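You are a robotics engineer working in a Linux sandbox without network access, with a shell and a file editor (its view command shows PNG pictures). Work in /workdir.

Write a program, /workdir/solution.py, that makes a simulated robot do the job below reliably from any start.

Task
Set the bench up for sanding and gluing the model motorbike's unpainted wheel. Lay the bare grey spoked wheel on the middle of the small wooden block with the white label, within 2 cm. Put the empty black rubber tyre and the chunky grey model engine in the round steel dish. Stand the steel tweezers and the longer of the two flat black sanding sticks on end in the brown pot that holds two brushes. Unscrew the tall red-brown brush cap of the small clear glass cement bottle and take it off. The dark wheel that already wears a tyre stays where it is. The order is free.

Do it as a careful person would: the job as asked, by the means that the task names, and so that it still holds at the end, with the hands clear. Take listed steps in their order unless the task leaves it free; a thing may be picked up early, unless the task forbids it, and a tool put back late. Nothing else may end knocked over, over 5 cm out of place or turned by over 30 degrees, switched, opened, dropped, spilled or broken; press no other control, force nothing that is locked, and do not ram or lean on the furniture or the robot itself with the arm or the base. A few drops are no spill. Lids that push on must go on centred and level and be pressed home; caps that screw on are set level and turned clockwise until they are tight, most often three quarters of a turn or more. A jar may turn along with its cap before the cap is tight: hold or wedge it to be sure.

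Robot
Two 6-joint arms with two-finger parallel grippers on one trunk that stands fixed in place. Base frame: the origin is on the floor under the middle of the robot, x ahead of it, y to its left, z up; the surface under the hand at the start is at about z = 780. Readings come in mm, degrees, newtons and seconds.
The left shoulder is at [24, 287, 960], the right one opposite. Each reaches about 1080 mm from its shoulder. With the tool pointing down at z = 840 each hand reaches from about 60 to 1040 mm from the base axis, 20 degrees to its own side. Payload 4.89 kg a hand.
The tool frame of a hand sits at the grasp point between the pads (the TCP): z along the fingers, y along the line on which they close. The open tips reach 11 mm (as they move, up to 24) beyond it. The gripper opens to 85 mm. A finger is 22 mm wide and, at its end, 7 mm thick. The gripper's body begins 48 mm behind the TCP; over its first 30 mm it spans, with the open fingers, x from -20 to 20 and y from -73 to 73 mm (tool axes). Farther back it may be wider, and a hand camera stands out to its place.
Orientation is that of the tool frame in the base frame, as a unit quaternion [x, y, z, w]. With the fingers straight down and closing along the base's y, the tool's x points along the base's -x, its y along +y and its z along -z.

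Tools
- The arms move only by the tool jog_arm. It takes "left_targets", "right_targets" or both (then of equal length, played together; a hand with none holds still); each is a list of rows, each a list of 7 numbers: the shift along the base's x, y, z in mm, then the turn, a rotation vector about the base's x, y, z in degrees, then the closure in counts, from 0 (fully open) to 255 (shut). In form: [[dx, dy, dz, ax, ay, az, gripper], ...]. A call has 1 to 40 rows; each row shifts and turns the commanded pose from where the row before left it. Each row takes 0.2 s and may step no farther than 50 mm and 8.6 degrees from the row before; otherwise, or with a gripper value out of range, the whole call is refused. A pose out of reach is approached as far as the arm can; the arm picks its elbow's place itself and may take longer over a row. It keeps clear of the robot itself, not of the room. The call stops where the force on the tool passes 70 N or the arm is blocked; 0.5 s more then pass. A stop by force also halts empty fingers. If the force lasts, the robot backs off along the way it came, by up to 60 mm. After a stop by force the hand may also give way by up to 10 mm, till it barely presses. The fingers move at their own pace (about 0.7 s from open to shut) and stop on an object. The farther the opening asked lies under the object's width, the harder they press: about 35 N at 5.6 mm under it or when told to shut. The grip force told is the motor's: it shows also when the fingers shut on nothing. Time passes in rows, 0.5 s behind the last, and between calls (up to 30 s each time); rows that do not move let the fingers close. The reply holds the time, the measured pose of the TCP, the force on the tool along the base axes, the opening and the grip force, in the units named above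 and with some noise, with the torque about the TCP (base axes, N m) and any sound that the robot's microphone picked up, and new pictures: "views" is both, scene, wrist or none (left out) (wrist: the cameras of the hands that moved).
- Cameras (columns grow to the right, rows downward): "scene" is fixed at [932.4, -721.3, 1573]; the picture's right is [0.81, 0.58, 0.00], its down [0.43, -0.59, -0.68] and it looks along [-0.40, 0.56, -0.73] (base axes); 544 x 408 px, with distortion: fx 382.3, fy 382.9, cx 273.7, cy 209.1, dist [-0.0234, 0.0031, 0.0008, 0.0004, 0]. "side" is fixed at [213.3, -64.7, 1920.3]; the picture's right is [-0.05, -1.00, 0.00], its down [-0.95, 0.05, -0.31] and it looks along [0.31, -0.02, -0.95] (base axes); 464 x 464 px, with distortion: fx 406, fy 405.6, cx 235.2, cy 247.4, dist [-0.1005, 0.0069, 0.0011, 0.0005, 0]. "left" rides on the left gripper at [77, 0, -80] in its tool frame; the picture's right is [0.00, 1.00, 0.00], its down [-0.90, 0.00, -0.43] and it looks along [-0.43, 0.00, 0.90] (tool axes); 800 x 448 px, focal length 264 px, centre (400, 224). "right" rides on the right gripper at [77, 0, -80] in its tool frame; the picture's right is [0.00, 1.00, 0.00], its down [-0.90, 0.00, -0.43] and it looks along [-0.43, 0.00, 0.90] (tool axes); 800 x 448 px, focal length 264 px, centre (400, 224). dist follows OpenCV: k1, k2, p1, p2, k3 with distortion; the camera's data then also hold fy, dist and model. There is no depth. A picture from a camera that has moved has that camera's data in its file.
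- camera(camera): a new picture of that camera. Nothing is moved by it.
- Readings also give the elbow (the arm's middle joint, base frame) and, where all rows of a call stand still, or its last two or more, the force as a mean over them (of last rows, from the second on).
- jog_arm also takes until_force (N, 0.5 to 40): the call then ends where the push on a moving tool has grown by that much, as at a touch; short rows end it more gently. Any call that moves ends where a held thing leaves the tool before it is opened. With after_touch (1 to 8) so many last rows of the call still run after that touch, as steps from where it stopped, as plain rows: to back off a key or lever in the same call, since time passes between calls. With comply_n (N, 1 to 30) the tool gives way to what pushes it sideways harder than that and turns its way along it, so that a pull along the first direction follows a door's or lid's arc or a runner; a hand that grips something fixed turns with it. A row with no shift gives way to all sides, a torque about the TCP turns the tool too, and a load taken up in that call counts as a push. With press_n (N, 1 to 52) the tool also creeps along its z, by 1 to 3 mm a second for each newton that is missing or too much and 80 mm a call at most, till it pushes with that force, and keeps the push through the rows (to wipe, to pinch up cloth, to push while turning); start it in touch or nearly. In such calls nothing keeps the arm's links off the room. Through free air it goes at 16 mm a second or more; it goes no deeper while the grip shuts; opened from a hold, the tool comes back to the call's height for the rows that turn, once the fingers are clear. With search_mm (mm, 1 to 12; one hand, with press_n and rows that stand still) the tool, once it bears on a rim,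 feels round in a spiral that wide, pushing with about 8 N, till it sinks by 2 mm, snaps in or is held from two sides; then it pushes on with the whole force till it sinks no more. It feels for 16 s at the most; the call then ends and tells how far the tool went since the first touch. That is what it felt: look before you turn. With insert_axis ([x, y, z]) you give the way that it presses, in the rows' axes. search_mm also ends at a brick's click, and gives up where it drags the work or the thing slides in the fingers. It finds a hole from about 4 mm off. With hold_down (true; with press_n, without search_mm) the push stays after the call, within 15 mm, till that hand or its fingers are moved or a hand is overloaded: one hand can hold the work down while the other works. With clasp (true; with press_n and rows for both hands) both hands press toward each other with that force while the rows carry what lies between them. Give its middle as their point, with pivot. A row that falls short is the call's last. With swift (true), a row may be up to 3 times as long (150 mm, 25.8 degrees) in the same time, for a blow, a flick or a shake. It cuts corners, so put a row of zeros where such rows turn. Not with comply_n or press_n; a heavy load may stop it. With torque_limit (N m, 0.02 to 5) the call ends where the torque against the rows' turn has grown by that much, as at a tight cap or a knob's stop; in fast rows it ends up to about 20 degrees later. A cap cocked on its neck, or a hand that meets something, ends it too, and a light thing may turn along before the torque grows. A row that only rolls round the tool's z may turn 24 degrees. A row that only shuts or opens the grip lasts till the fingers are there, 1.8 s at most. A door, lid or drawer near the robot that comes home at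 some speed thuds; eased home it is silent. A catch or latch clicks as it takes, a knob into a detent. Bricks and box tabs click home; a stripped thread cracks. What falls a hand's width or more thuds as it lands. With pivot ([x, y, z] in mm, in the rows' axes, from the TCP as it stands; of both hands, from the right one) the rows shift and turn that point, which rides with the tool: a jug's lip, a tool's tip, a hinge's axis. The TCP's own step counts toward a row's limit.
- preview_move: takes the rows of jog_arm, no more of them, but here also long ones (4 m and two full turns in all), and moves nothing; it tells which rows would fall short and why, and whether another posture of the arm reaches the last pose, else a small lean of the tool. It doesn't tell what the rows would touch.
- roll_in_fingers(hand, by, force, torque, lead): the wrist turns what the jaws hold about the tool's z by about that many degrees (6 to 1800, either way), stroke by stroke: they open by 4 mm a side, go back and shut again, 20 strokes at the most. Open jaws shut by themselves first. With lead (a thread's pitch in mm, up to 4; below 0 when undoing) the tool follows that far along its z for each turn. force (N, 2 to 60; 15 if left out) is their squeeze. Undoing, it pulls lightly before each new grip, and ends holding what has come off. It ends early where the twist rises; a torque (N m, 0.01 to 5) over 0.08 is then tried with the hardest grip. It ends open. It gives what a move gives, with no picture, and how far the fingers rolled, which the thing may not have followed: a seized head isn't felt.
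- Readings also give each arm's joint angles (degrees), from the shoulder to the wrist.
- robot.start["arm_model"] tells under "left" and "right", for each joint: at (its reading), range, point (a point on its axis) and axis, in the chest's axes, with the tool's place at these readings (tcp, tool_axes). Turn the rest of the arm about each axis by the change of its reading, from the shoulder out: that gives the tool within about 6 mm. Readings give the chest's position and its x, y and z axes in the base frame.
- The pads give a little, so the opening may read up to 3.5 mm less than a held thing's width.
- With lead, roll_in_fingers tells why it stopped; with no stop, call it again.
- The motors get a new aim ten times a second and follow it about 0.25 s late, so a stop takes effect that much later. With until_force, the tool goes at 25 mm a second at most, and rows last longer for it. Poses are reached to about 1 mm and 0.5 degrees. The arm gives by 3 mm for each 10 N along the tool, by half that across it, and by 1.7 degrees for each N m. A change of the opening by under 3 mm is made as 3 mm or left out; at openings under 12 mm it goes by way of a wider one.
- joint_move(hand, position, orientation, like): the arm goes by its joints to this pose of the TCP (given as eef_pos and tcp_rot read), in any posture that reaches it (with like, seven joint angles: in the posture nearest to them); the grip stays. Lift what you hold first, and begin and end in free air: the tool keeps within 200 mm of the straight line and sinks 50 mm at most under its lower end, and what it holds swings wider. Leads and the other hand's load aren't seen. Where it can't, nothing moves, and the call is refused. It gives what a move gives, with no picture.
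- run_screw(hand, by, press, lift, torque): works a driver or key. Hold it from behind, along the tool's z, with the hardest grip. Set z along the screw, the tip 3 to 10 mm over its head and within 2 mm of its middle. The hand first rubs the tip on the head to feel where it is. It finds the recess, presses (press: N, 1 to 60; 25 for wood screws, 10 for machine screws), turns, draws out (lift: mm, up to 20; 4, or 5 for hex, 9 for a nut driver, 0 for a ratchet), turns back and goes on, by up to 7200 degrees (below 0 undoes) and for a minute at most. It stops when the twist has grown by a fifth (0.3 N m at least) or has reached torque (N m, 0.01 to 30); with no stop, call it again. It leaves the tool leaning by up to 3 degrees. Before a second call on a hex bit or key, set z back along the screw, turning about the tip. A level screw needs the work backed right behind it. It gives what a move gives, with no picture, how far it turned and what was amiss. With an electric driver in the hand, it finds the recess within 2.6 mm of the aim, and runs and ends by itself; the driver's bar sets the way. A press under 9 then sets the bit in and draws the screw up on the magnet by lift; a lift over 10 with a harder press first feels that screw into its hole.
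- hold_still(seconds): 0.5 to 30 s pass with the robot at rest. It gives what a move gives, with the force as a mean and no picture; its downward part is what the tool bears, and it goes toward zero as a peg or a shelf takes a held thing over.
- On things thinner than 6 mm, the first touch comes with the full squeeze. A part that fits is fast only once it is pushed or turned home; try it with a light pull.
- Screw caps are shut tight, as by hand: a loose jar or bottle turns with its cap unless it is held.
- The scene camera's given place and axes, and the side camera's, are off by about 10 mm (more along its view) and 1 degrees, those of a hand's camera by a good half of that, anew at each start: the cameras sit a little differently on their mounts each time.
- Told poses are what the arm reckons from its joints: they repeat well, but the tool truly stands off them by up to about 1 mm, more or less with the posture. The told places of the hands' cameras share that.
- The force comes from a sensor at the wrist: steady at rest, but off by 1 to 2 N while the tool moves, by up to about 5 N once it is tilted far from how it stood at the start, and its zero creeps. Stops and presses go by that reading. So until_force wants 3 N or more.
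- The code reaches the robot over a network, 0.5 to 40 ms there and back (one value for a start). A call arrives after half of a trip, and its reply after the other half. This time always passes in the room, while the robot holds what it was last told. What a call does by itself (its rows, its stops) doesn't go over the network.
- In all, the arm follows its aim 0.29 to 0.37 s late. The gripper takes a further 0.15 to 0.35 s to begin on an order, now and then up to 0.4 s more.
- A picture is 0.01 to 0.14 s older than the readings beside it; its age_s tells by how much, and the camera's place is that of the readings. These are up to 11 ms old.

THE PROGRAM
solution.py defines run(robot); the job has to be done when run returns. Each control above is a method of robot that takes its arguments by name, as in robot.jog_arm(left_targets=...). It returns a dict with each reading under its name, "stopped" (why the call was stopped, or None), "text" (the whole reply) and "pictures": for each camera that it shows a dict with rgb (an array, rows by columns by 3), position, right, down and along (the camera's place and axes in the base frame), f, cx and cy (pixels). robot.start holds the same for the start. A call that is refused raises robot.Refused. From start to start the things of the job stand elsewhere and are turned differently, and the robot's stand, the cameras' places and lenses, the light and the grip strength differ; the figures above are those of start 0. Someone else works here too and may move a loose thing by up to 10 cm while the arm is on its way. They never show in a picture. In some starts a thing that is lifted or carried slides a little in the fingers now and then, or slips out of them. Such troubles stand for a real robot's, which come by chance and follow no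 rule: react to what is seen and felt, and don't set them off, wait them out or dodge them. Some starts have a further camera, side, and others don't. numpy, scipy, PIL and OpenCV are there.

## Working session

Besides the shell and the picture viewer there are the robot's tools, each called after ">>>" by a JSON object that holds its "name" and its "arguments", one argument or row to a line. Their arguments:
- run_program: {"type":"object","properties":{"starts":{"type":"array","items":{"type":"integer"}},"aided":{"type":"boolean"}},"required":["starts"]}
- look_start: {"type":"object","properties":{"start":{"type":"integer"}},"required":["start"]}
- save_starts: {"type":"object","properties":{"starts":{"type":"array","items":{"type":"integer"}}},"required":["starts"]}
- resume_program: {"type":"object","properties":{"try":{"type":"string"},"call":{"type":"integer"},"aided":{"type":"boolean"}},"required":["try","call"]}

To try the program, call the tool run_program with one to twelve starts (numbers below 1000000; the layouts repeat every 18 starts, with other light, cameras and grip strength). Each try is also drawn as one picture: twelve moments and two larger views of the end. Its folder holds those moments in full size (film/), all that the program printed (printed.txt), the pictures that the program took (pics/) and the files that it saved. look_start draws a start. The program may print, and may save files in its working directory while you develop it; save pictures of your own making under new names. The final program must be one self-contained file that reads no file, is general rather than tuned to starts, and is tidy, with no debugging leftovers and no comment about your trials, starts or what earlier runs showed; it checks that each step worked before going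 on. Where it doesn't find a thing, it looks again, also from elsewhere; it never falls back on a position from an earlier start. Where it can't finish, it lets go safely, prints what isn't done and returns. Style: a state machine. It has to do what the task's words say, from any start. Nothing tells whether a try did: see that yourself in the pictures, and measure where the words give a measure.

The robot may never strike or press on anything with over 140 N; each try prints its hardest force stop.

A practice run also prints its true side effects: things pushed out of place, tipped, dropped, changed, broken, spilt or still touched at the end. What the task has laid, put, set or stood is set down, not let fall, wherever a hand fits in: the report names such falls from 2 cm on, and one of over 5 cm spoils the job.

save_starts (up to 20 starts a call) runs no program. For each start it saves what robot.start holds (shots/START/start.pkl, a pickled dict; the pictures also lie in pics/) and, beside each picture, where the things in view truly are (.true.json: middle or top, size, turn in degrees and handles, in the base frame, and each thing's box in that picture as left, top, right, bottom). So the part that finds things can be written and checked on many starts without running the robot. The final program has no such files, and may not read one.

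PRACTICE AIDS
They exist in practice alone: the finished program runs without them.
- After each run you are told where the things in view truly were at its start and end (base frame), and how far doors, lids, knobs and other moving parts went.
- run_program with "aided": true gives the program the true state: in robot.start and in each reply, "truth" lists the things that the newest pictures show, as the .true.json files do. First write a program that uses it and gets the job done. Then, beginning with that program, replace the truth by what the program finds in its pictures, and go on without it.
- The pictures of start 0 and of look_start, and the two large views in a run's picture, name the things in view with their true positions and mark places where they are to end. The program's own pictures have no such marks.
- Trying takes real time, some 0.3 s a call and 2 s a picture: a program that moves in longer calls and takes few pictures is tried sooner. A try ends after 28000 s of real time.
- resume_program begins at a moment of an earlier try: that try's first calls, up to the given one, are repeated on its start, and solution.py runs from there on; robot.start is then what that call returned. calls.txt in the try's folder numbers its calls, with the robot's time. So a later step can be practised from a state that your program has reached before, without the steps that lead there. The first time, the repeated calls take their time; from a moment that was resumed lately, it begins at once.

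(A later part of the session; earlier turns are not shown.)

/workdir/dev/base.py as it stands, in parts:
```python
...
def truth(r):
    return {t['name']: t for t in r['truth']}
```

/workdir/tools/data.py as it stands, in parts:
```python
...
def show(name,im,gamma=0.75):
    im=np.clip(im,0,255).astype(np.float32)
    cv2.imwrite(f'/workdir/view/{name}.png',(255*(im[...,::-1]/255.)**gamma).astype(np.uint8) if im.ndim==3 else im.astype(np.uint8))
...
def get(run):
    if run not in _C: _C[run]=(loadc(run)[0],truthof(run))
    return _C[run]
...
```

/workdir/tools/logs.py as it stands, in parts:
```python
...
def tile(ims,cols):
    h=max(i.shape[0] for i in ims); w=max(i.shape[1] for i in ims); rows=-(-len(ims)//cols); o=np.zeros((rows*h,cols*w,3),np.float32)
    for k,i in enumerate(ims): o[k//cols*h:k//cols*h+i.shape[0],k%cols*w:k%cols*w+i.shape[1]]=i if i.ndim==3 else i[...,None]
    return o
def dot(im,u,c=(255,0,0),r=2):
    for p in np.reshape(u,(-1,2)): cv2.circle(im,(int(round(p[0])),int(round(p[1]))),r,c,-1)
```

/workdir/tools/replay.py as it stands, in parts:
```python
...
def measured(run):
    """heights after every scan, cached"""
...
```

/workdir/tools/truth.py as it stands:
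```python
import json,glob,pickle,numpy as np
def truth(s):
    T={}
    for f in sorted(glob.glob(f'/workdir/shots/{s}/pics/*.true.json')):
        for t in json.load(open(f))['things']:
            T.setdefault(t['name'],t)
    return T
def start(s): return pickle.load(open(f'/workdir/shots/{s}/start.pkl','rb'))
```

```bash
cd /workdir && cat src/55_cap.py src/60_job.py
```

```text
# ---------------------------------------------------------------------------- the bottle and its cap

BOTTLE_WIDTH, CAP_WIDTH = 41.0, 27.5
CAP_WIDTHS = (CAP_WIDTH - 3.5, CAP_WIDTH + 3.5)
CAP_GRIP = np.array([0, 0, tip_reach(CAP_WIDTH) - 4])       # where the cap is held, in the tool frame
STROKE = 60.0           # how far the cap is turned with one grip
PITCH = 2.7             # how far it rises in a full turn


def holding_pose(bottle, yaw):
    """The hand that holds the bottle comes in nearly level, and takes it low down."""
    return pose_with(bottle.point(0, 0, 16.5), [0, 0, tip_reach(BOTTLE_WIDTH) - 7], yaw, -60)


def turning_pose(bottle, yaw, up=0.0):
    """The hand that turns the cap leans the other way, and swings about the bottle's axis."""
    return pose_with(bottle.point(0, 0, 51 + up), CAP_GRIP, yaw, 35)


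def choose_hands(rig, bottle, failed):
    """The best way for two hands to meet at the bottle, as (holder, its yaw, turner, its yaw in mid stroke); or None."""
    best, best_merit = None, -np.inf
    for holder, direction in itertools.product((rig.left, rig.right), range(0, 360, 5)):
        turner = rig.other(holder)
        for yaw in holder.yaws(direction, bottle.at):
            hold = holding_pose(bottle, yaw)
            merit = ease(rig, holder, [hold, drawn_back(hold, 30), drawn_back(hold, 60)], 62, (1, 1.5)).min()
            merit -= 15 * sum(abs(wrap(yaw - other)) < 15 for other in failed)
            for off in range(-80, 81, 10) if merit > best_merit else []:
                for middle in turner.yaws(direction + off, bottle.at):
                    poses = [turning_pose(bottle, middle + swing, up) for swing in (-STROKE / 2, 0, STROKE / 2) for up in (0, 55)]
                    alone = ease(rig, turner, poses, 38, (1, 0)).min()
                    together = rig.gaps(turner, poses, 38, hold, BOTTLE_WIDTH)[0].min()
                    total = min(merit, alone + 2, 1.5 * together + 12) - abs(off) / 100
                    if together > -4 and total > best_merit:
                        best, best_merit = (holder, yaw, turner, middle), total
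    return best


def choose_cap_rest(rig, arm, bottle, refused):
    """A pose that lays the cap on its side on a bare, level patch near the bottle."""
    span = np.hypot(*np.mgrid[-7:8, -7:8]) * BENCH_GRID.cell
    highest = ndimage.maximum_filter(rig.relief.height, footprint=span <= 33)[::2, ::2].ravel()
    places = BENCH_GRID.points()[::2, ::2].reshape(-1, 2)
    away = np.linalg.norm(places - bottle.at[:2], axis=-1)
    costs = np.where(away > 75, away / 20 + 2.5 * np.maximum(highest - MAT - 2, 0), np.inf)
    options = [(pose_with([*places[k], MAT + 13.5] + 15 * heading(yaw), CAP_GRIP, yaw, -55), costs[k])
               for k in np.argsort(costs)[:60] for direction in range(0, 360, 20) for yaw in arm.yaws(direction, places[k])]
    poses, costs = (np.array(column) for column in zip(*options))
    merits = np.minimum(ease(rig, arm, poses, 38, (1, 1)), ease(rig, arm, raised(poses, 60), 38, (0, 0)) + 5)
    merits -= costs + np.abs(poses[:, 3] - arm.pose[3]) / 40
    for pose in refused:
        merits -= 5 * (np.linalg.norm(poses[:, :2] - pose[:2], axis=1) < 30)
    if not np.isfinite(merits.max()):
        raise Setback("there is no place for the cap")
    best = [poses[k] for k in np.argsort(-merits)[:12] if np.isfinite(merits[k])]
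    return next((pose for pose in best if len(next(rig.routes(arm, arm.pose, raised(pose, 18)), [])) == 3), best[0])


# ---------------------------------------------------------------------------- the job

ATTEMPTS = 12           # setbacks after which a part of the job is given up


class Machine:
    """A state machine. Each state is a method that does one step, checks it, and returns the next state or None.

    It begins at start. A setback leads to recover, and too many of them to give_up."""

    def __init__(self, bench):
        self.bench, self.rig = bench, bench.rig
        self.done, self.setback, self.setbacks = False, None, 0

    def run(self):
        state = self.start
        while state and self.setbacks <= ATTEMPTS + 2:
            try:
                state = state()
            except (Setback, self.rig.robot.Refused) as setback:
                print(f"{state.__name__}: {setback}")
                self.setback, self.setbacks = setback, self.setbacks + 1
                state = self.recover if self.setbacks <= ATTEMPTS else self.give_up
        return self.done

    def search(self):
        """Looks over the whole bench again, from other places than before, for a thing that was not to be seen."""
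        self.setbacks += 2
        self.bench.search(self.setback.shape, 5.0 * self.setbacks)
        return self.start


class Transfer(Machine):
    """Takes one thing to its goal."""

    def __init__(self, bench, cargo):
        super().__init__(bench)
        self.cargo, self.grasp, self.seat, self.slipped_at = cargo, None, None, None
        self.failed, self.refused = [], []      # grasps and seats that have been tried
        self.taken = [side for other, side in bench.placed.items() if other.goal is cargo.goal]

    @property
    def arm(self):
        return self.grasp.arm

    def holding(self):
        return self.grasp is not None and self.rig.holding(self.arm, self.cargo.widths)

    def check_hold(self):
        if not self.holding():
            raise Setback(f"the {self.cargo.shape.name} has left the fingers")

    def start(self):
        bench, cargo = self.bench, self.cargo
        if cargo in bench.placed:
            return self.check_place
        goal, spot = bench.locate(cargo.goal), bench.locate(cargo.shape)
        bench.shape_relief(cargo.shape)
        self.grasp = choose_grasp(self.rig, cargo, spot, goal, self.taken, self.failed)
        bench.shape_relief()
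        if self.grasp is None:
            bench.suspect(cargo.shape, spot.at)
            raise Setback(f"no hand can take the {cargo.shape.name} to the {cargo.goal.name}")
        return self.approach

    def approach(self):
        rig, arm = self.rig, self.arm
        rig.park(rig.other(arm))
        rig.grip(arm, self.cargo.gape)
        hover = rig.above(arm, self.grasp.pose, 20)
        self.bench.confirm(arm, self.cargo.shape, hover)
        rig.travel(arm, hover)
        return self.take

    def take(self):
        """Feels for the ground beside the thing, grips it at the right height above that, and lifts it."""
        rig, cargo, grasp, arm = self.rig, self.cargo, self.grasp, self.arm
        self.bench.suspect(cargo.shape, grasp.spot.at)
        self.bench.handled.add(cargo.shape)
        swing = (tip_reach(cargo.width) - tip_reach(cargo.gape)) * np.cos(np.radians(grasp.pose[4]))
        ground = raised(grasp.pose, -cargo.tips - swing)
        rig.feel(arm, raised(ground, -10))
        rise = arm.pose[2] - ground[2]
        if grasp.spot.at[2] > MAT + 4:
            rise = max(rise, -4)
        elif grasp.spot.at[2] + rise > MAT + 2.5 + len(self.failed):
            raise Setback(f"a finger came down on something beside the {cargo.shape.name}")
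        if abs(rise) > 9:
            raise Setback(f"the fingers did not come down beside the {cargo.shape.name}")
        grasp.pose, grasp.spot = raised(grasp.pose, rise), replace(grasp.spot, at=grasp.spot.at + [0, 0, rise])
        rig.move(arm, [grasp.pose], 4)
        cargo.seize(rig, arm)
        if not rig.gripping(arm, cargo.widths):
            raise Setback(f"the fingers did not shut on the {cargo.shape.name}")
        grasp.rolled = rig.reading(arm, "opening") < cargo.width - 9
        self.bench.remove(cargo.shape)
        arm.load = cargo.balls(grasp)
        rig.move(arm, [raised(grasp.pose, 15)], 8)
        return self.carry

    def plan_seat(self, goal):
        """Chooses how to set the thing down, and returns the pose from which it is lowered."""
        self.seat = choose_seat(self.rig, self.cargo, self.grasp, goal, self.taken, self.refused)
        if self.seat is None:
            raise NoWay(f"the {self.cargo.goal.name} is out of reach")
        return self.rig.above(self.arm, self.seat.pose, 20)

    def carry(self):
        """Takes the thing over its goal, making up for any swing of it in the fingers."""
        bench, cargo, grasp = self.bench, self.cargo, self.grasp
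        self.check_hold()
        goal = bench.locate(cargo.goal)
        hover = self.plan_seat(goal)
        bench.confirm(self.arm, cargo.goal, hover)
        droop = cargo.droop(bench, grasp, hover)
        if abs(droop - grasp.droop) > 2:
            grasp.droop = droop
            self.arm.load = cargo.balls(grasp)
            hover = self.plan_seat(goal)
        self.rig.travel(self.arm, hover)
        self.check_hold()
        return self.set_down

    def set_down(self):
        cargo, (lowest, highest) = self.cargo, self.cargo.rests
        left = self.rig.feel(self.arm, raised(self.seat.pose, -9), 3.5)
        self.check_hold()
        if left is None or not lowest <= left - 9 <= highest:
            self.bench.suspect(cargo.goal, self.bench.spots[cargo.goal].at)
            raise Setback(f"the {cargo.shape.name} did not come to rest in its place")
        self.bench.placed[cargo] = bearing(self.seat.offset)
        self.bench.shape_relief()
        self.rig.let_go(self.arm, cargo.release)
        return self.check_place

    def check_place(self):
        self.bench.revisit(self.cargo.goal)
        self.done = self.bench.has_arrived(self.cargo)
        if not self.done:
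            raise Setback(f"the {self.cargo.shape.name} is not in its place")

    def put_back(self):
        """Sets the held thing down where it came from, or else where the hand is."""
        with suppress(NoWay):
            self.rig.travel(self.arm, self.rig.above(self.arm, self.grasp.pose, 20))
        self.bench.suspect(self.cargo.shape, self.carried_at())
        self.rig.put_down(self.arm)

    def carried_at(self):
        return self.arm.pose[:3] + tool_axes(self.arm.pose) @ self.grasp.in_tool(0, 0, 0)

    def find_fallen(self):
        """Looks for a thing that has slipped out. If it did so by its goal and lies nowhere around, it has fallen in."""
        bench, cargo = self.bench, self.cargo
        place, self.slipped_at = self.slipped_at, None
        goal = bench.locate(cargo.goal)
        try:
            spot = bench.locate(cargo.shape)
            place, inside = spot.at, cargo.inside(spot, goal)
        except Lost:
            inside = goal.distance(place) < (45 if bench.glimpsed(cargo.shape) else 120)
            if not inside:
                raise
        if inside:
            bench.spots.pop(cargo.shape, None)
            bench.placed[cargo] = bearing(place - goal.at)
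            bench.shape_relief()
        return self.start

    def recover(self):
        rig, bench, cargo = self.rig, self.bench, self.cargo
        moved, lost = isinstance(self.setback, Moved), isinstance(self.setback, Lost)
        if self.holding():
            rig.rise(self.arm)
            self.refused += [self.seat] if self.seat and not moved else []
            if self.seat and not lost and (moved or len(self.refused) % 4):
                return self.carry
            self.put_back()
        elif self.grasp:
            if len(self.arm.load):
                self.slipped_at, self.arm.load = self.carried_at(), NO_LOAD
                bench.suspect(cargo.shape, self.slipped_at)
            rig.grip(self.arm, max(cargo.gape, self.arm.opening))
            rig.rise(self.arm)
        self.failed += [self.grasp] if self.grasp and not moved else []
        self.grasp = self.seat = None
        return self.search if lost else self.start if self.slipped_at is None else self.find_fallen

    def give_up(self):
        if self.holding():
            self.put_back()
        for arm in (self.rig.left, self.rig.right):
            arm.load = NO_LOAD
            self.rig.grip(arm, max(self.cargo.gape, arm.opening))
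            self.rig.rise(arm)


class Uncapping(Machine):
    """One hand holds the bottle while the other unscrews the cap, lifts it off and lays it down."""

    def __init__(self, bench):
        super().__init__(bench)
        self.bottle, self.holder, self.turner = None, self.rig.left, self.rig.right
        self.yaw = self.middle = 0.0            # the holder's yaw, and the turner's in mid stroke
        self.turned, self.lifted = 0.0, False
        self.failed, self.refused = [], []      # yaws of the holder and rests for the cap that have been tried

    def cap_pose(self, swing, up=0.0):
        return turning_pose(self.bottle, self.middle + swing, up)

    def start(self):
        if self.lifted:
            return self.check_cap
        self.bottle = self.bench.locate(BOTTLE)
        return self.hold_bottle

    def hold_bottle(self):
        rig, bench = self.rig, self.bench
        bench.shape_relief(BOTTLE)
        hands = choose_hands(rig, self.bottle, self.failed)
        bench.shape_relief()
        if hands is None:
            bench.suspect(BOTTLE, self.bottle.at)
            raise Setback("the hands can't meet at the bottle")
        self.holder, self.yaw, self.turner, self.middle = hands
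        rig.park(self.turner)
        rig.grip(self.holder, BOTTLE_WIDTH + 21)
        hold = holding_pose(self.bottle, self.yaw)
        bench.confirm(self.holder, BOTTLE, rig.above(self.holder, drawn_back(hold, 55)))
        bench.suspect(BOTTLE, self.bottle.at)
        rig.travel(self.holder, drawn_back(hold, 55))
        if rig.feel(self.holder, hold, 5) is not None:
            raise Setback("the fingers met something on their way to the bottle")
        if abs(rig.grip(self.holder, BOTTLE_WIDTH - 12) - BOTTLE_WIDTH) > 3:
            raise Setback("the fingers did not shut on the bottle")
        return self.reach_cap

    def reach_cap(self):
        rig, turner, first = self.rig, self.turner, self.cap_pose(-STROKE / 2)
        rig.grip(turner, CAP_WIDTH + 14)
        rig.travel(turner, rig.above(turner, first, 45))
        if rig.feel(turner, first, 5) is not None:
            raise Setback("the fingers met something on their way to the cap")
        self.turned = 0.0
        return self.turn_cap

    def turn_cap(self):
        self.rig.grip(self.turner, CAP_WIDTH - 12)
        if not self.rig.gripping(self.turner, CAP_WIDTHS):
            raise Setback("the fingers did not shut on the cap")
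        self.rig.move(self.turner, [self.cap_pose(swing - STROKE / 2, swing / 360 * PITCH) for swing in np.linspace(0, STROKE, 10)[1:]])
        self.turned += STROKE
        return self.lift_cap if self.turned > 400 else self.swing_back

    def swing_back(self):
        if self.turned > 900:
            raise Setback("the cap does not come loose")
        self.rig.grip(self.turner, CAP_WIDTH + 9)
        self.rig.move(self.turner, [self.cap_pose(STROKE / 2 - swing) for swing in np.linspace(0, STROKE, 10)[1:]])
        return self.turn_cap

    def pull_on_bottle(self):
        self.rig.reply = self.rig.robot.hold_still(seconds=0.5)
        return self.rig.reading(self.holder, "wrist_force")[2]

    def lift_cap(self):
        """Lifts the cap a little at first: if it is still on its thread, the hand on the bottle feels that."""
        rig, turner = self.rig, self.turner
        down, before = turner.pose, self.pull_on_bottle()
        rig.move(turner, [raised(down, 6)], 2)
        self.lifted = self.pull_on_bottle() - before < 2
        if not self.lifted or rig.feel(turner, raised(down, 54), 6) is not None:
            rig.move(turner, [down], 2)
            return self.swing_back
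        under = tool_axes(turner.pose).T @ [0, 0, -1.0]
        turner.load = np.array([[*(CAP_GRIP + depth * under), radius] for depth, radius in ((0, 14), (15, 14), (38, 5))])
        return self.release_bottle

    def at_bottle(self, arm):
        return self.bottle is not None and self.bottle.distance(arm.pose) < 50 and arm.pose[2] < self.bottle.at[2] + 110

    def release_bottle(self):
        if self.at_bottle(self.holder):
            self.rig.let_go(self.holder, 19, 55)
        self.rig.park(self.holder)
        return self.lay_cap if self.rig.holding(self.turner, CAP_WIDTHS) else self.check_cap

    def lay_cap(self):
        rig, turner = self.rig, self.turner
        rest = choose_cap_rest(rig, turner, self.bottle, self.refused)
        self.refused.append(rest)
        rig.travel(turner, raised(rest, 18))
        left = rig.feel(turner, raised(rest, -10), 3.5)
        if left is None or left > 20:
            raise Setback("the cap did not come to rest")
        rig.grip(turner, CAP_WIDTH + 10)
        turner.load = NO_LOAD
        rig.move(turner, [raised(turner.pose, 40)], 10)
        return self.check_cap

    def check_cap(self):
        self.turner.load = NO_LOAD
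        if not self.bench.inspect(self.bottle.point(0, 0, BOTTLE.height)):
            raise Setback("the bottle is out of sight")
        cap = fit(self.bench.scan.views, BOTTLE, self.bottle, self.bottle.at[2] + np.array([-3, 12]))
        self.done = self.lifted = cap.score < BOTTLE.least - 0.1
        if not self.done:
            raise Setback("the cap is still on the bottle")

    def withdraw(self):
        """Takes the empty hands off the cap and the bottle."""
        self.turner.load = NO_LOAD
        if self.at_bottle(self.turner):
            self.rig.grip(self.turner, CAP_WIDTH + 14)
            self.rig.move(self.turner, [raised(self.turner.pose, 45)], 10)
        if self.at_bottle(self.holder):
            self.rig.let_go(self.holder, 19, 55)
        for arm in (self.turner, self.holder):
            self.rig.rise(arm)

    def recover(self):
        if self.rig.holding(self.turner, CAP_WIDTHS):
            self.rig.rise(self.turner)
            return self.release_bottle
        self.withdraw()
        self.failed += [] if self.lifted or isinstance(self.setback, Moved) else [self.yaw]
        return self.search if isinstance(self.setback, Lost) else self.start

    def give_up(self):
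        if self.rig.holding(self.turner, CAP_WIDTHS):
            if self.at_bottle(self.holder):
                self.rig.let_go(self.holder, 19, 55)
            self.rig.put_down(self.turner)
        self.withdraw()


class Job(Machine):
    """Surveys the bench, does the parts of the job one by one, and looks them over again."""

    def __init__(self, robot):
        super().__init__(Bench(Rig(robot)))
        self.waiting = [Wheel(), Engine(), Tyre(), Tweezers(), Stick()]
        self.arrived, self.cap_off = dict.fromkeys(self.waiting, False), False

    def start(self):
        self.bench.survey(SHAPES)
        return self.move_next

    def move_next(self):
        if not self.waiting:
            return self.uncap
        cargo = self.waiting.pop(0)
        self.arrived[cargo] = Transfer(self.bench, cargo).run()
        return self.move_next

    def uncap(self):
        self.cap_off = Uncapping(self.bench).run()
        return self.review

    def review(self):
        """Sees that nothing has left its place in the meantime, and takes back to it what has."""
        for goal in LEDGES:
            cargoes = [cargo for cargo in self.bench.placed if cargo.goal is goal]
            if cargoes:
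                self.bench.revisit(goal)
            for cargo in [cargo for cargo in cargoes if not self.bench.has_arrived(cargo)]:
                self.arrived[cargo] = Transfer(self.bench, cargo).run()
        return self.finish

    def finish(self):
        for arm in (self.rig.left, self.rig.right):
            self.rig.park(arm)

    def recover(self):
        for arm in (self.rig.left, self.rig.right):
            self.rig.rise(arm)
        return self.start if self.waiting else self.finish

    def give_up(self):
        return None

    def report(self):
        undone = [f"the {cargo.shape.name} is not at the {cargo.goal.name}" for cargo, arrived in self.arrived.items() if not arrived]
        undone += [] if self.cap_off else ["the cap is not off the bottle"]
        return "Not done: " + "; ".join(undone) if undone else "The job is done."


def run(robot):
    job = Job(robot)
    job.run()
    print(job.report())
```

```bash
cd /workdir && cat dev/wrap.py tools/replay.py dev/t_134.py dev/v_map.py tools/brief.sh tools/logs.py
```

```text
# ======== development logging ========
import pickle, time, traceback
NAMES={'wheel':'grey spoked wheel','tyre':'black rubber tyre','engine':'grey model engine','tweezers':'steel tweezers','sanding stick':'broad sanding stick','cement bottle':'glass cement bottle','wooden block':'wooden display base','steel dish':'steel parts dish','brush pot':'brush pot'}
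np.set_printoptions(suppress=True, precision=1, linewidth=200)
import builtins
LOG = open('log.txt', 'w'); CALLS = open('replies.txt', 'w')
def print(*a, **k):
    line = ' '.join(str(x) for x in a); LOG.write(line + '\n'); LOG.flush()
    if not line.startswith((' ', '[')) or line.startswith('      !'): builtins.print(line[:200])
class Proxy:
    def __init__(s, robot):
        s.r, s.start, s.Refused, s.T, s.n, s.t, s.views, s.tag = robot, robot.start, robot.Refused, {}, 0, 0, [], ''
        s.note(robot.start); s.armed = False
    def note(s, rep):
        s.t = rep.get('t', s.t)
        for t in rep.get('truth') or []:
            p = t.get('centre') or t.get('top')
            if p is None: continue
            o = s.T.get(t['name'])
            if o is not None:
                q = o.get('centre') or o.get('top')
                if np.linalg.norm(np.subtract(p, q)) > 3 and t['name'] not in ('tweezer leg', 'dish'): print(f"      ~{s.n} {t['name']} {np.array(q)} -> {np.array(p)} yaw {o.get('yaw')}->{t.get('yaw')}")
            s.T[t['name']] = t
    def __getattr__(s, name):
        def call(**k):
            drop = name == 'jog_arm' and s.armed and s.tag.split(':')[0] in ('carry', 'lay_cap') and s.holder() + '_targets' in k and len(k[s.holder() + '_targets']) > 6
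            if drop:
                key = s.holder() + '_targets'; rows = [list(r) for r in k[key]]; at = int(RNG.integers(2, len(rows) - 1)); rows = rows[:at + 1]
                for r in rows[max(at - 1, 0):]: r[6] = max(r[6] - 55, 0)
                k = {key: rows}; s.armed = False; print(f"      DROP at row {at}")
            rep = getattr(s.r, name)(**k); s.n += 1; s.note(rep)
            if drop: rep['stopped'] = 'the held thing left the tool (injected)'
            CALLS.write(f"== {s.n} {name} {s.tag}\n{rep.get('text', '')}\n")
            if rep.get('stopped') and 'as was asked' not in rep['stopped']: print(f"      ! call {s.n}: {rep['stopped']}")
            extra = [l for l in rep.get('text', '').split('\n') if 'sound' in l.lower() or 'thud' in l.lower()]
            if extra: print(f"      ! call {s.n}: {extra}")
            return rep
        return call
    def err(s, shape, spot):
        t = s.T.get(NAMES[shape.name]) if shape.name != 'steel dish' else s.T.get('dish')
        if t is None: return ''
        c = np.array((t.get('centre') or t.get('top'))[:2]); yaw = t.get('yaw', 0)
        if shape is ENGINE: c = c + 7.2 * heading(yaw)[:2] + 1.3 * heading(yaw + 90)[:2]
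        if shape is TWEEZERS: c = c - 2 * heading(yaw + 90)[:2]
        return f"err {spot.at[:2] - c} turn {wrap(spot.turn - yaw) if shape.turnable else 0:.0f}"
def patch(cls, name, after):
    if not hasattr(cls, name): return
    old = getattr(cls, name)
    def new(self, *a, **k):
        out = old(self, *a, **k); after(self, out, *a); return out
    setattr(cls, name, new)
def run(robot):
    P = Proxy(robot); t0 = time.time()
    def keep(rig, v, arm):
        d = {k: x for k, x in vars(v).items() if k not in ('tone', 'ink', 'edges', 'grain', 'free', 'rgb')}
        P.views.append(dict(view=d, rgb=v.rgb, call=P.n, tag=P.tag, pose=arm.pose.copy(), load=arm.load.copy(), opening=float(rig.reading(arm, 'opening')), truth=dict(P.T))); v.log = d
    patch(Rig, 'look', keep)
    patch(View, 'remount', lambda v, *a: hasattr(v, 'log') and v.log.update(eye=v.eye, axes=v.axes))
    patch(Rig, 'feel', lambda rig, out, arm, *a: print(f"      feel {out if out is None else round(out, 1)} at {arm.pose}"))
    for c in (Cargo, Tyre): patch(c, 'seize', lambda c, out, rig, arm: print(f"      squeeze {rig.reading(arm, 'opening')} {rig.reading(arm, 'grip_force')}"))
    patch(Bench, 'note', lambda b, out, shape, c, *a: print(f"      look {shape.name} at {c[:2]}: " + ' '.join(f"{l.at[:2].round()}{l.score:.2f}{'c' if l.close else ''}{'F' if l.look is FLAT_TWEEZERS else ''}" for l in b.leads[shape])))
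    patch(Bench, 'locate', lambda b, out, shape, *a: print(f"      located {shape.name} {out.at} {out.turn:.0f} s {out.score:.2f} {P.err(shape, out)}"))
    patch(Stick, 'droop', lambda c, out, *a: print(f"      droop {out}"))
    def show_found(cls):
        patch(cls, 'in_place', lambda c, out, found, goal, views: print(f"      in_place {c.shape.name} {out} " + f"{(found.at - goal.at).round()}{found.score:.2f}"))
    show_found(Wheel); show_found(Cargo); show_found(Tyre)
    patch(Transfer, 'plan_seat', lambda j, out, *a: print(f"      seat {j.seat.pose} off {j.seat.offset} m {j.seat.merit:.1f}"))
    patch(Uncapping, 'hold_bottle', lambda j, out: print(f"      holder {j.holder.name} {j.yaw:.0f} turner {j.middle:.0f}"))
    patch(Uncapping, 'pull_on_bottle', lambda j, out: print(f"      pull {out}"))
    patch(Bench, 'survey', lambda b, out, shapes, *a: print(f"      lamp {b.rig.lamp} true {P.T.get('lamp head', {}).get('centre')} mounts {b.rig.mounts}\n" + '\n'.join(f"      {s.name}: " + ' '.join(f"{l.at[:2].round()}{l.score:.2f}" for l in b.leads[s]) + ' ' + (P.err(s, b.leads[s][0]) if b.leads[s] else '') for s in shapes)))
    patch(Transfer, 'start', lambda j, out: j.grasp and print(f"      grasp {j.arm.name} {j.grasp.pose}"))
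    def trace(cls, name):
        old = getattr(cls, name)
        def new(self):
            P.tag = ('survey' if name == 'search' or (cls is Job and name == 'start') else name) + ':' + (self.cargo.shape.name if cls is Transfer else 'cap' if cls is Uncapping else '')
            print(f"[{P.n} t{P.t:.0f} r{time.time() - t0:.0f}] {P.tag}", flush=True); return old(self)
        new.__name__ = name; setattr(cls, name, new)
    for cls in (Job, Transfer, Uncapping):
        for name in STATES:
            if hasattr(cls, name): trace(cls, name)
    try:
        job = Job(P); P.holder = lambda: 'left' if len(job.rig.left.load) else 'right'
        drops, moves = dict(DROPS), dict(MOVES)
        def arm_drop(name):
            P.armed = drops.get(name, 0) > 0; drops[name] = drops.get(name, 0) - 1
        patch(Transfer, 'take', lambda j, out: arm_drop(j.cargo.shape.name))
        patch(Uncapping, 'release_bottle', lambda j, out: arm_drop('cap'))
        old_locate = Bench.locate
        def locate(b, shape):
            spot = old_locate(b, shape); due = moves.get(shape.name, 0) > 0 and (shape not in LEDGES or P.tag.startswith('carry'))
            if due:
                moves[shape.name] -= 1; shift = RNG.uniform(25, 100) * heading(RNG.uniform(0, 360)); spot.at = spot.at + shift; b.shape_relief(); print(f"      MOVE {shape.name} {shift}")
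            return spot
        Bench.locate = locate
        old_carry = Transfer.carry
        def carry(j):
            name = j.cargo.shape.name
            if scatter.get(name, 0) > 0 and j.holding():
                scatter[name] -= 1; j.setbacks = 0; j.failed = []
                for _ in range(30):
                    to = np.array([RNG.uniform(350, 850), RNG.uniform(-280, 280), 800, j.arm.pose[3] + RNG.uniform(-50, 50), j.arm.pose[4] + RNG.uniform(0, 30)])
                    to = raised(j.rig.above(j.arm, to), RNG.uniform(0, 70))
                    if min(s.distance(to) for k, s in j.bench.spots.items() if k in (POT, DISH, BOTTLE)) < 90: continue
                    with suppress(NoWay):
                        j.rig.travel(j.arm, to); j.rig.grip(j.arm, j.cargo.gape + 10); print(f"      SCATTER at {to}")
                        raise Setback('injected')
            return old_carry(j)
        carry.__name__ = 'carry'; Transfer.carry = carry; scatter = dict(SCATTER)
        if ONLY:
            job.waiting = [c for c in job.waiting if c.shape.name in ONLY]
            if 'cap' not in ONLY: job.uncap = job.finish
        job.run(); print(job.report())
    except Exception: traceback.print_exc(); print(traceback.format_exc())
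    CALLS.flush()
    pickle.dump(P.views, open('log.pkl', 'wb'))
    import resource; print(f"end calls {P.n} t {P.t:.0f} real {time.time() - t0:.0f} rss {resource.getrusage(0).ru_maxrss // 1024}")
ONLY = []
DROPS = {}
SCATTER = {}
MOVES = {}
RNG = np.random.default_rng()
STATES = 'start search approach take carry find_fallen set_down check_place hold_bottle reach_cap turn_cap lift_cap release_bottle lay_cap recover finish review give_up put_back check_cap'.split()
"""Rebuilds rig and bench as they were at a call of a logged run."""
import sys,re; sys.path.insert(0,'/workdir/tools')
from logs import *
np.set_printoptions(suppress=True,linewidth=220,precision=1)
SH={s.name:s for s in SHAPES}; CARGO={c.shape.name:c for c in (Wheel(),Engine(),Tyre(),Tweezers(),Stick())}
class Fake:
    def __init__(s,k): s.start=start(k)
def measured(run):
    """heights after every scan, cached"""
    f=f'/workdir/runs/{run}/scans.pkl'
    if not os.path.exists(f):
        L=views(run,lambda d:abs(d['pose'][4])<60 and d['tag'].startswith(('survey:','start')),False); out=[]
        groups=[[d for d in L if d['tag']=='survey:']]
        for d in L:
            if d['tag'].startswith('survey'): continue
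            g=groups[-1]
            if len(g)<4 and d['tag']==g[0]['tag'] and abs(d['pose'][3]-g[0]['pose'][3])<.1: g.append(d)
            else: groups.append([d])
        for g in groups:
            if len(g)<3: continue
            V=[d['v'] for d in g]
            for v in V: v.mask_robot(13); v.tone=tones(v.rgb)
            eye=np.mean([v.eye for v in V],0); p=g[0]['pose']; c=eye+heading(p[3])*(eye[2]-790)*np.tan(np.radians(p[4]+13))
            B=Bench(None); B.heights[:]=np.nan; B.measure(Scan(V,SURVEY_GRID if len(g)>4 else Grid.around(c,161.5,1.5))); out.append((g[-1]['call'],B.heights.astype(np.float32)))
            for v in V: del v.tone
        pickle.dump(out,open(f,'wb'))
    return pickle.load(open(f,'rb'))
def replay(run,call):
    rig=Rig(Fake(int(run.split('start')[1])%18)); B=Bench(rig); rig.left.pose=rig.left.rest; rig.right.pose=rig.right.rest
    scans=list(measured(run)); now=0; name=None; off=None
    for l in open(f'/workdir/runs/{run}/log.txt').read().split('\n'):
        m=re.match(r'\[(\d+) .*\] (\w+):(.*)',l)
        if m:
            now=int(m[1]); name=m[3]
            while scans and scans[0][0]<=min(now,call): h=scans.pop(0)[1]; B.heights=np.where(np.isnan(h),B.heights,h)
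            if now>call: break
            if m[2]=='carry' and SH[name] in B.spots: B.remove(SH[name])
            if m[2]=='check_place': B.placed[CARGO[name]]=bearing(off)
        m=re.match(r'\s+lamp \[(.*?)\]',l)
        if m: rig.lamp=np.array(m[1].split(),float)
        m=re.match(r'\s+([a-z ]+): \[(.*?)\]',l)
        if m and m[1] in SH and SH[m[1]] not in B.spots and now==0: B.spots[SH[m[1]]]=Spot(np.r_[np.array(m[2].split(),float),782],0.)
        m=re.match(r'\s+located (.*?) \[(.*?)\] (-?\d+) s',l)
        if m: B.spots[SH[m[1]]]=Spot(np.array(m[2].split(),float),float(m[3]),1,SH[m[1]])
        m=re.match(r'\s+seat .* off \[(.*?)\]',l)
        if m: off=np.array(m[1].split(),float)
    B.shape_relief(); return rig,B
def why(rig,arm,pose,opening,other=None):
    slack,c,r=arm.posture(pose,opening); c=c[0]
    outside=np.maximum(FIXTURES[:,0]-c[:,None],c[:,None]-FIXTURES[:,1]); room=np.linalg.norm(np.maximum(outside,0),axis=-1)-r[:,None]
    own=np.linalg.norm(c[:-16,None]-c[None,-13:],axis=-1)-r[:-16,None]-r[-13:]; own[:13]-=16
    fl=rig.relief.gap(c,r); g=rig.gaps(arm,pose,opening,rig.other(arm).rest if other is None else other)[:,0]
    return f"gaps {g} slack {slack[0]:.0f} room {room.min(0)+5} own {own.min():.0f} armfloor {fl[-16:].min()-8:.0f}"
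import sys; sys.path.insert(0,'/workdir/tools')
from replay import *
rig,B=replay('032_start134',326); c=CARGO['sanding stick']; B.shape_relief(STICK); print(B.placed,B.spots[POT])
for arm in (rig.left,rig.right):
    for g in c.grasps(arm,B.spots[STICK]):
        w=why(rig,arm,g.pose,c.gape); e=ease(rig,arm,[g.pose,raised(g.pose,50)],c.gape,(1,1.5))
        s=choose_seat(rig,c,g,B.spots[POT],[v for k,v in B.placed.items() if k.goal is POT])
        print(arm.name,g.pose,w,e,s and (s.pose,s.merit))
import sys; sys.path.insert(0,'/workdir/tools')
from replay import *
ims=[]
for a in sys.argv[1:]:
    run,call,name=a.split(':'); call=int(call); rig,B=replay(run,call); c=B.spots[SH[name]].at
    L=views(run,lambda d:d['tag']=='start:'+name and d['call']<=call or d['tag']=='start:cap' and name=='cement bottle' and d['call']<=call)[-4:]
    g=Grid.around(c,200,1.0); W=[d['v'].weight(g,785)[...,None]+1e-6 for d in L]
    col=sum(d['v'].flatten(d['v'].rgb,g,785)*w for d,w in zip(L,W))/sum(W)
    hs=[BENCH_GRID.sample(np.nan_to_num(measured(run)[0][1],nan=840),g.points()),BENCH_GRID.sample(B.heights,g.points())]
    ims+=[col[::-1,::-1]]+[cv2.applyColorMap(np.clip((h-778)*4.5,0,255).astype(np.uint8),cv2.COLORMAP_JET)[::-1,::-1,::-1].astype(np.float32) for h in hs]
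show('a',tile(ims,3),0.8)
#!/bin/bash
for r in "$@"; do echo "=== $r"; grep -v "look \|turn_cap\|line_up\|approach\|check_place\|set_down\|located\|carry:[a-z ]*$" runs/$r/log.txt | grep -v "~.*\(wheel\|tyre\|engine\|tweezers\|stick\)" | cut -c1-170; done
import sys; sys.path.insert(0,'/workdir/tools')
from data import *
def views(run,pred=lambda d:True,full=True):
    L=[d for d in pickle.load(open(f'/workdir/runs/{run}/log.pkl','rb')) if pred(d)]
    for d in L:
        v=View.__new__(View); v.__dict__.update(d['view']); v.rgb=d.pop('rgb').astype(np.float32); d['v']=v
        if full: v.mask_robot(13); v.tone=tones(v.rgb); v.edges=edge_field(v.tone)
    return L
def tile(ims,cols):
    h=max(i.shape[0] for i in ims); w=max(i.shape[1] for i in ims); rows=-(-len(ims)//cols); o=np.zeros((rows*h,cols*w,3),np.float32)
    for k,i in enumerate(ims): o[k//cols*h:k//cols*h+i.shape[0],k%cols*w:k%cols*w+i.shape[1]]=i if i.ndim==3 else i[...,None]
    return o
def dot(im,u,c=(255,0,0),r=2):
    for p in np.reshape(u,(-1,2)): cv2.circle(im,(int(round(p[0])),int(round(p[1]))),r,c,-1)
```

```bash
cd /workdir && ls runs | tail -12 && python3 dev/v_map.py "032_start134:326:sanding stick" && python3 dev/t_134.py && tools/brief.sh 032_start134 | tail -90
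```

```text
029_start124
029_start125
029_start126
030_start127
030_start128
030_start129
031_start130
031_start131
031_start132
032_start133
032_start134
032_start135
{<data.Wheel object at 0x7f6fe55f74d0>: 0.0, <data.Engine object at 0x7f6fdd904980>: -59.950086379012546, <data.Tyre object at 0x7f6fdd904d70>: 119.84593194968741, <data.Tweezers object at 0x7f6fcba778c0>: -168.17851165939277} Spot(at=array([ 362.5, -297.3,  780.5]), turn=-83.0, score=1, look=<data.Shape object at 0x7f6fcb907750>, close=False)
left [ 948.1 -278.   810.7   26.   -30. ] gaps [-10.  -26.5 -49.3] slack -10 room [ 91.5  10.2 144.2 110.4] own 50 armfloor 57 [-inf -inf] (array([ 416.9, -278. ,  905.6, -153. ,   65.4]), np.float64(1.8213428054549619))
left [ 855.5 -323.2  810.7 -154.   -30. ] gaps [-10.  -22.7   0.4] slack -10 room [175.7 228.7  92.4 107.5] own 50 armfloor 55 [-inf -inf] (array([ 416.9, -278. ,  905.6, -153. ,   65.4]), np.float64(4.788009472121629))
left [ 945.2 -279.4  810.7   26.   -20. ] gaps [-10.  -24.3 -48.9] slack -10 room [ 85.9  47.4 141.1 110.8] own 50 armfloor 58 [-inf -inf] (array([ 416.7, -278.2,  902.4, -153. ,   75.4]), np.float64(0.15513866917290908))
left [ 858.4 -321.8  810.7 -154.   -20. ] gaps [-10.  -14.6  -0.5] slack -10 room [138.1 206.5 100.2 109.1] own 50 armfloor 56 [-inf -inf] (array([ 416.7, -278.2,  902.4, -153. ,   75.4]), np.float64(3.121805335839576))
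left [ 951.2 -276.5  809.8   26.   -40. ] gaps [-24.  -30.2 -50.4] slack -10 room [103.1 -24.  147.2 109.6] own 50 armfloor 57 [-inf -inf] (array([ 416.4, -278.3,  909.1, -153. ,   55.4]), np.float64(3.5988676764810217))
left [ 852.4 -324.7  809.8 -154.   -40. ] gaps [-10.  -28.9   0.7] slack -10 room [217.3 242.7  82.4 105.4] own 45 armfloor 52 [-inf -inf] (array([ 416.4, -278.3,  909.1, -153. ,   55.4]), np.float64(6.5655343431476885))
right [ 948.1 -278.   810.7   26.   -30. ] gaps [-10.  -26.5 -49.3] slack -10 room [ 77.7  10.2 182.3 112.3] own 50 armfloor 31 [-inf -inf] (array([ 351. , -294.7,  910.6, -153. ,   53.4]), np.float64(-17.002488305904315))
right [ 855.5 -323.2  810.7 -154.   -30. ] gaps [ 24.9 -22.7   0.4] slack 25 room [175.7 228.7 195.3 148.9] own 50 armfloor 79 [-inf  9.3] (array([ 351. , -294.7,  910.6, -153. ,   53.4]), np.float64(-14.035821639237646))
right [ 855.5 -323.2  810.7  206.   -30. ] gaps [-34.9 -22.7   0.4] slack -35 room [175.7 228.7 195.3 148.9] own 50 armfloor 79 [-inf -inf] (array([ 351. , -294.7,  910.6, -153. ,   53.4]), np.float64(-20.002488305904315))
right [ 945.2 -279.4  810.7   26.   -20. ] gaps [-10.  -24.3 -48.9] slack -10 room [ 75.2  47.4 183.8 112.9] own 50 armfloor 33 [-inf -inf] (array([ 353.3, -302.3,  907.5, -153. ,   63.4]), np.float64(-22.81625351943208))
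right [ 858.4 -321.8  810.7 -154.   -20. ] gaps [ 25.2 -14.6  -0.5] slack 25 room [138.1 206.5 192.4 148.5] own 50 armfloor 95 [-inf  9.3] (array([ 353.3, -302.3,  907.5, -153. ,   63.4]), np.float64(-19.849586852765412))
right [ 858.4 -321.8  810.7  206.   -20. ] gaps [-35.2 -14.6  -0.5] slack -35 room [138.1 206.5 192.4 148.5] own 50 armfloor 95 [-inf -inf] (array([ 353.3, -302.3,  907.5, -153. ,   63.4]), np.float64(-25.81625351943208))
right [ 951.2 -276.5  809.8   26.   -40. ] gaps [-24.  -30.2 -50.4] slack -10 room [ 88.3 -24.  181.1 111.3] own 50 armfloor 27 [-inf -inf] (array([ 416.4, -278.3,  909.1, -153. ,   55.4]), np.float64(-5.270361829056048))
right [ 852.4 -324.7  809.8 -154.   -40. ] gaps [ 23.6 -28.9   0.7] slack 24 room [217.3 242.7 199.1 147.9] own 50 armfloor 41 [-inf  8.9] (array([ 416.4, -278.3,  909.1, -153. ,   55.4]), np.float64(-2.3036951623893827))
right [ 852.4 -324.7  809.8  206.   -40. ] gaps [-33.6 -28.9   0.7] slack -34 room [217.3 242.7 199.1 147.9] own 50 armfloor 41 [-inf -inf] (array([ 416.4, -278.3,  909.1, -153. ,   55.4]), np.float64(-8.27036182905605))
      in_place wheel True [-1. -0. 17.]0.76
[125 t195 r409] start:engine
      grasp right [754.5  60.5 816.9  32.3   0. ]
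[157 t236 r476] take:engine
      feel 10.5 at [750.7  62.5 805.3  32.2   0. ]
      squeeze 26.4 20.3
      seat [450.8 -55.  827.3  30.    0. ] off [  7.  -12.1   0. ] m 11.0
      feel 8.5 at [451.8 -54.9 826.7  30.3   0.1]
      in_place engine True [ 12. -10.  14.]0.75
[184 t266 r537] start:tyre
      grasp left [886.9 121.4 804.  -60.    0. ]
[204 t299 r588] take:tyre
      feel 12.6 at [886.1 118.3 800.1 -60.1  -0.2]
      squeeze 48.4 5.4
      seat [436.  -40.8 816.8 -60.    0. ] off [-3.5  6.1  0. ] m 10.1
      feel 24.5 at [436.3 -40.6 832.3 -60.1   0.1]
      in_place tyre True [-5.  8. 14.]0.37
[230 t328 r725] start:tweezers
      grasp right [ 771.6 -128.7  809.3 -126.5  -30. ]
[290 t409 r843] take:tweezers
      feel 12.8 at [ 774.2 -128.9  810.1 -126.5  -30.6]
      squeeze 3.3 35.3
      seat [ 347.  -290.9  888.3 -118.2   51.8] off [-21.5  -4.5   9. ] m 0.5
      feel 13.3 at [ 348.  -291.4  892.6 -118.1   52.2]
      in_place tweezers True [ -86. -123.   -2.]0.22
[314 t442 r915] start:sanding stick
start: no hand can take the sanding stick to the brush pot
[326 t461 r941] recover:sanding stick
[326 t461 r941] start:sanding stick
start: no hand can take the sanding stick to the brush pot
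[338 t472 r962] recover:sanding stick
[338 t472 r962] start:sanding stick
start: no hand can take the sanding stick to the brush pot
[350 t484 r985] recover:sanding stick
[350 t484 r985] start:sanding stick
start: no hand can take the sanding stick to the brush pot
[362 t498 r1010] recover:sanding stick
[362 t498 r1010] start:sanding stick
start: no hand can take the sanding stick to the brush pot
[374 t513 r1039] recover:sanding stick
[374 t513 r1039] start:sanding stick
start: no hand can take the sanding stick to the brush pot
[386 t528 r1061] recover:sanding stick
[386 t528 r1061] start:sanding stick
start: no hand can take the sanding stick to the brush pot
[398 t540 r1081] recover:sanding stick
[398 t540 r1081] start:sanding stick
start: no hand can take the sanding stick to the brush pot
[410 t552 r1102] recover:sanding stick
[410 t552 r1102] start:sanding stick
start: no hand can take the sanding stick to the brush pot
[422 t564 r1125] recover:sanding stick
[422 t564 r1125] start:sanding stick
start: no hand can take the sanding stick to the brush pot
[434 t579 r1146] recover:sanding stick
[434 t579 r1146] start:sanding stick
start: no hand can take the sanding stick to the brush pot
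[446 t589 r1166] recover:sanding stick
[446 t589 r1166] start:sanding stick
start: no hand can take the sanding stick to the brush pot
[458 t600 r1186] recover:sanding stick
[458 t600 r1186] start:sanding stick
start: no hand can take the sanding stick to the brush pot
[470 t612 r1209] give_up:sanding stick
[474 t624 r1217] start:cap
[486 t634 r1234] hold_bottle:cap
hold_bottle: the hands can't meet at the bottle
[486 t634 r1235] recover:cap
[488 t640 r1240] start:cap
[500 t647 r1255] hold_bottle:cap
      feel None at [ 924.2 -176.7  807.1  115.   -60. ]
      holder left 115 turner 65
[510 t668 r1280] reach_cap:cap
      feel None at [ 920.5 -195.2  850.1   35.    35. ]
[540 t729 r1474] lift_cap:cap
      pull 0.5
      pull 0.5
      feel None at [ 930.8 -200.   904.6   95.    35. ]
[544 t736 r1494] release_bottle:cap
[548 t746 r1513] lay_cap:cap
      feel 9.0 at [ 825.1 -156.   805.9  140.2  -55.4]
[554 t772 r1561] check_cap:cap
[566 t780 r1578] review:
      in_place wheel True [-1. -0. 17.]0.78
      in_place engine True [ 15. -19.  12.]0.41
      in_place tyre True [-5.  8. 16.]0.35
      in_place tweezers True [-87. -95.   9.]0.23
[602 t826 r1678] finish:
Not done: the sanding stick is not at the brush pot
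end calls 604 t 847 real 1695 rss 706
```

View /workdir/view/a.png

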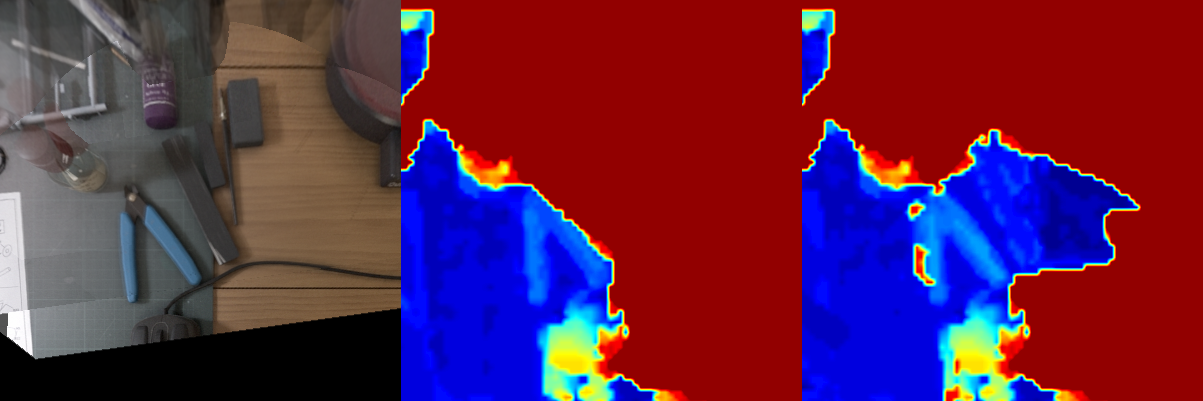

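```bash
cd /workdir && cat tools/data.py && cat > dev/v_cover.py <<'EOF'
import sys; sys.path.insert(0,'/workdir/tools')
from replay import *
ims=[]
for run in sys.argv[1:]:
    h=measured(run)[0][1]; im=cv2.applyColorMap(np.clip((np.nan_to_num(h,nan=840)-778)*4.5,0,255).astype(np.uint8),cv2.COLORMAP_JET)[...,::-1].astype(np.float32)
    im=cv2.resize(im,None,fx=2,fy=2,interpolation=cv2.INTER_NEAREST)
    for k in range(18):
        T=truth(k)
        for n in ('grey spoked wheel','black rubber tyre','grey model engine','steel tweezers','broad sanding stick','glass cement bottle','wooden display base','steel parts dish','brush pot'):
            if n in T:
                p=T[n].get('centre') or T[n].get('top'); dot(im,[((p[1]+700)/2.5,(p[0]-120)/2.5)],(255,255,255),2)
    ims.append(im[::-1,::-1])
show('a',tile(ims,2),1.0)
EOF
python3 dev/v_cover.py 032_start133 032_start134 032_start135 031_start130
```

```text
import sys,pickle,glob,os,time; sys.path.insert(0,'/workdir/tools')
from truth import *
def source(*parts):
    return ''.join(open(f).read() for f in sorted(glob.glob('/workdir/src/*.py')) if not parts or os.path.basename(f)[:2] in parts)
exec(source())
def load(run):
    d=pickle.load(open(f'/workdir/runs/{run}/views.pkl','rb')); out={}
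    for k,vs in d['views'].items():
        out[k]=[]
        for s in vs:
            v=View.__new__(View); v.__dict__.update(s); v.rgb=v.rgb.astype(np.float32); out[k].append(v)
    return out,d['mounts']
def show(name,im,gamma=0.75):
    im=np.clip(im,0,255).astype(np.float32)
    cv2.imwrite(f'/workdir/view/{name}.png',(255*(im[...,::-1]/255.)**gamma).astype(np.uint8) if im.ndim==3 else im.astype(np.uint8))
def loadc(run,keys=None):
    f=f'/workdir/runs/{run}/cal.pkl'; V,M=load(run)
    if not os.path.exists(f):
        for h in M:
            sv=[v for v in V['survey'] if v.hand==h]
            for v in sv: v.remount(np.zeros(6))
            M[h]=adjust(sv,np.zeros(6),(1,6))
        pickle.dump((M,[(v.eye,v.axes) for v in V['survey']]),open(f,'wb'))
    M,P=pickle.load(open(f,'rb'))
    for k,vs in V.items():
        for v in vs: v.remount(M[v.hand])
    for v,(e,a) in zip(V['survey'],P): v.eye,v.axes=e,a
    V={k:vs for k,vs in V.items() if keys is None or k in keys}
    for k,vs in V.items():
        for v in vs: v.mask_robot(13); v.tone=tones(v.rgb); v.edges=edge_field(v.tone)
    return V,M

RUNS=['004_start1','004_start3','004_start13']+[f'011_start{s}' for s in (0,2,4,5,7,16)]
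def truthof(run):
    T=truth(int(run.split('start')[1])%18); T['steel parts dish']=dict(centre=T['dish']['top']); return T
_C={}
def get(run):
    if run not in _C: _C[run]=(loadc(run)[0],truthof(run))
    return _C[run]
def rect(v,c,yaw,z,half,cell,img=None):
    a=np.arange(-half[0],half[0]+1e-6,cell); b=np.arange(-half[1],half[1]+1e-6,cell)
    P=np.array([*c[:2],z])+a[None,:,None]*heading(yaw)-b[:,None,None]*heading(yaw+90)
    u=v.project(P).astype(np.float32)
    return cv2.remap(v.rgb if img is None else img,u[...,0],u[...,1],cv2.INTER_CUBIC), cv2.remap(v.free,u[...,0],u[...,1],cv2.INTER_LINEAR)

NAMES={'wheel':'grey spoked wheel','tyre':'black rubber tyre','engine':'grey model engine','tweezers':'steel tweezers','sanding stick':'broad sanding stick','cement bottle':'glass cement bottle','wooden block':'wooden display base','steel dish':'steel parts dish','brush pot':'brush pot'}
SHAPES=[WHEEL,TYRE,ENGINE,TWEEZERS,STICK,BOTTLE,BLOCK,DISH,POT]
def true_at(T,shape):
    t=T[NAMES[shape.name]]; c=np.array(t['centre'][:2])
    if shape is ENGINE: c=c+7.2*heading(t['yaw'])[:2]+1.3*heading(t['yaw']+90)[:2]
    if shape is TWEEZERS: c=c-2*heading(t['yaw']+90)[:2]
    return c,t.get('yaw',0)

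def cm(h,lo=776,hi=830): return cv2.applyColorMap(np.clip((np.nan_to_num(h)-lo)/(hi-lo)*255,0,255).astype(np.uint8),cv2.COLORMAP_TURBO)[...,::-1].astype(np.float32)*~np.isnan(h)[...,None]
```

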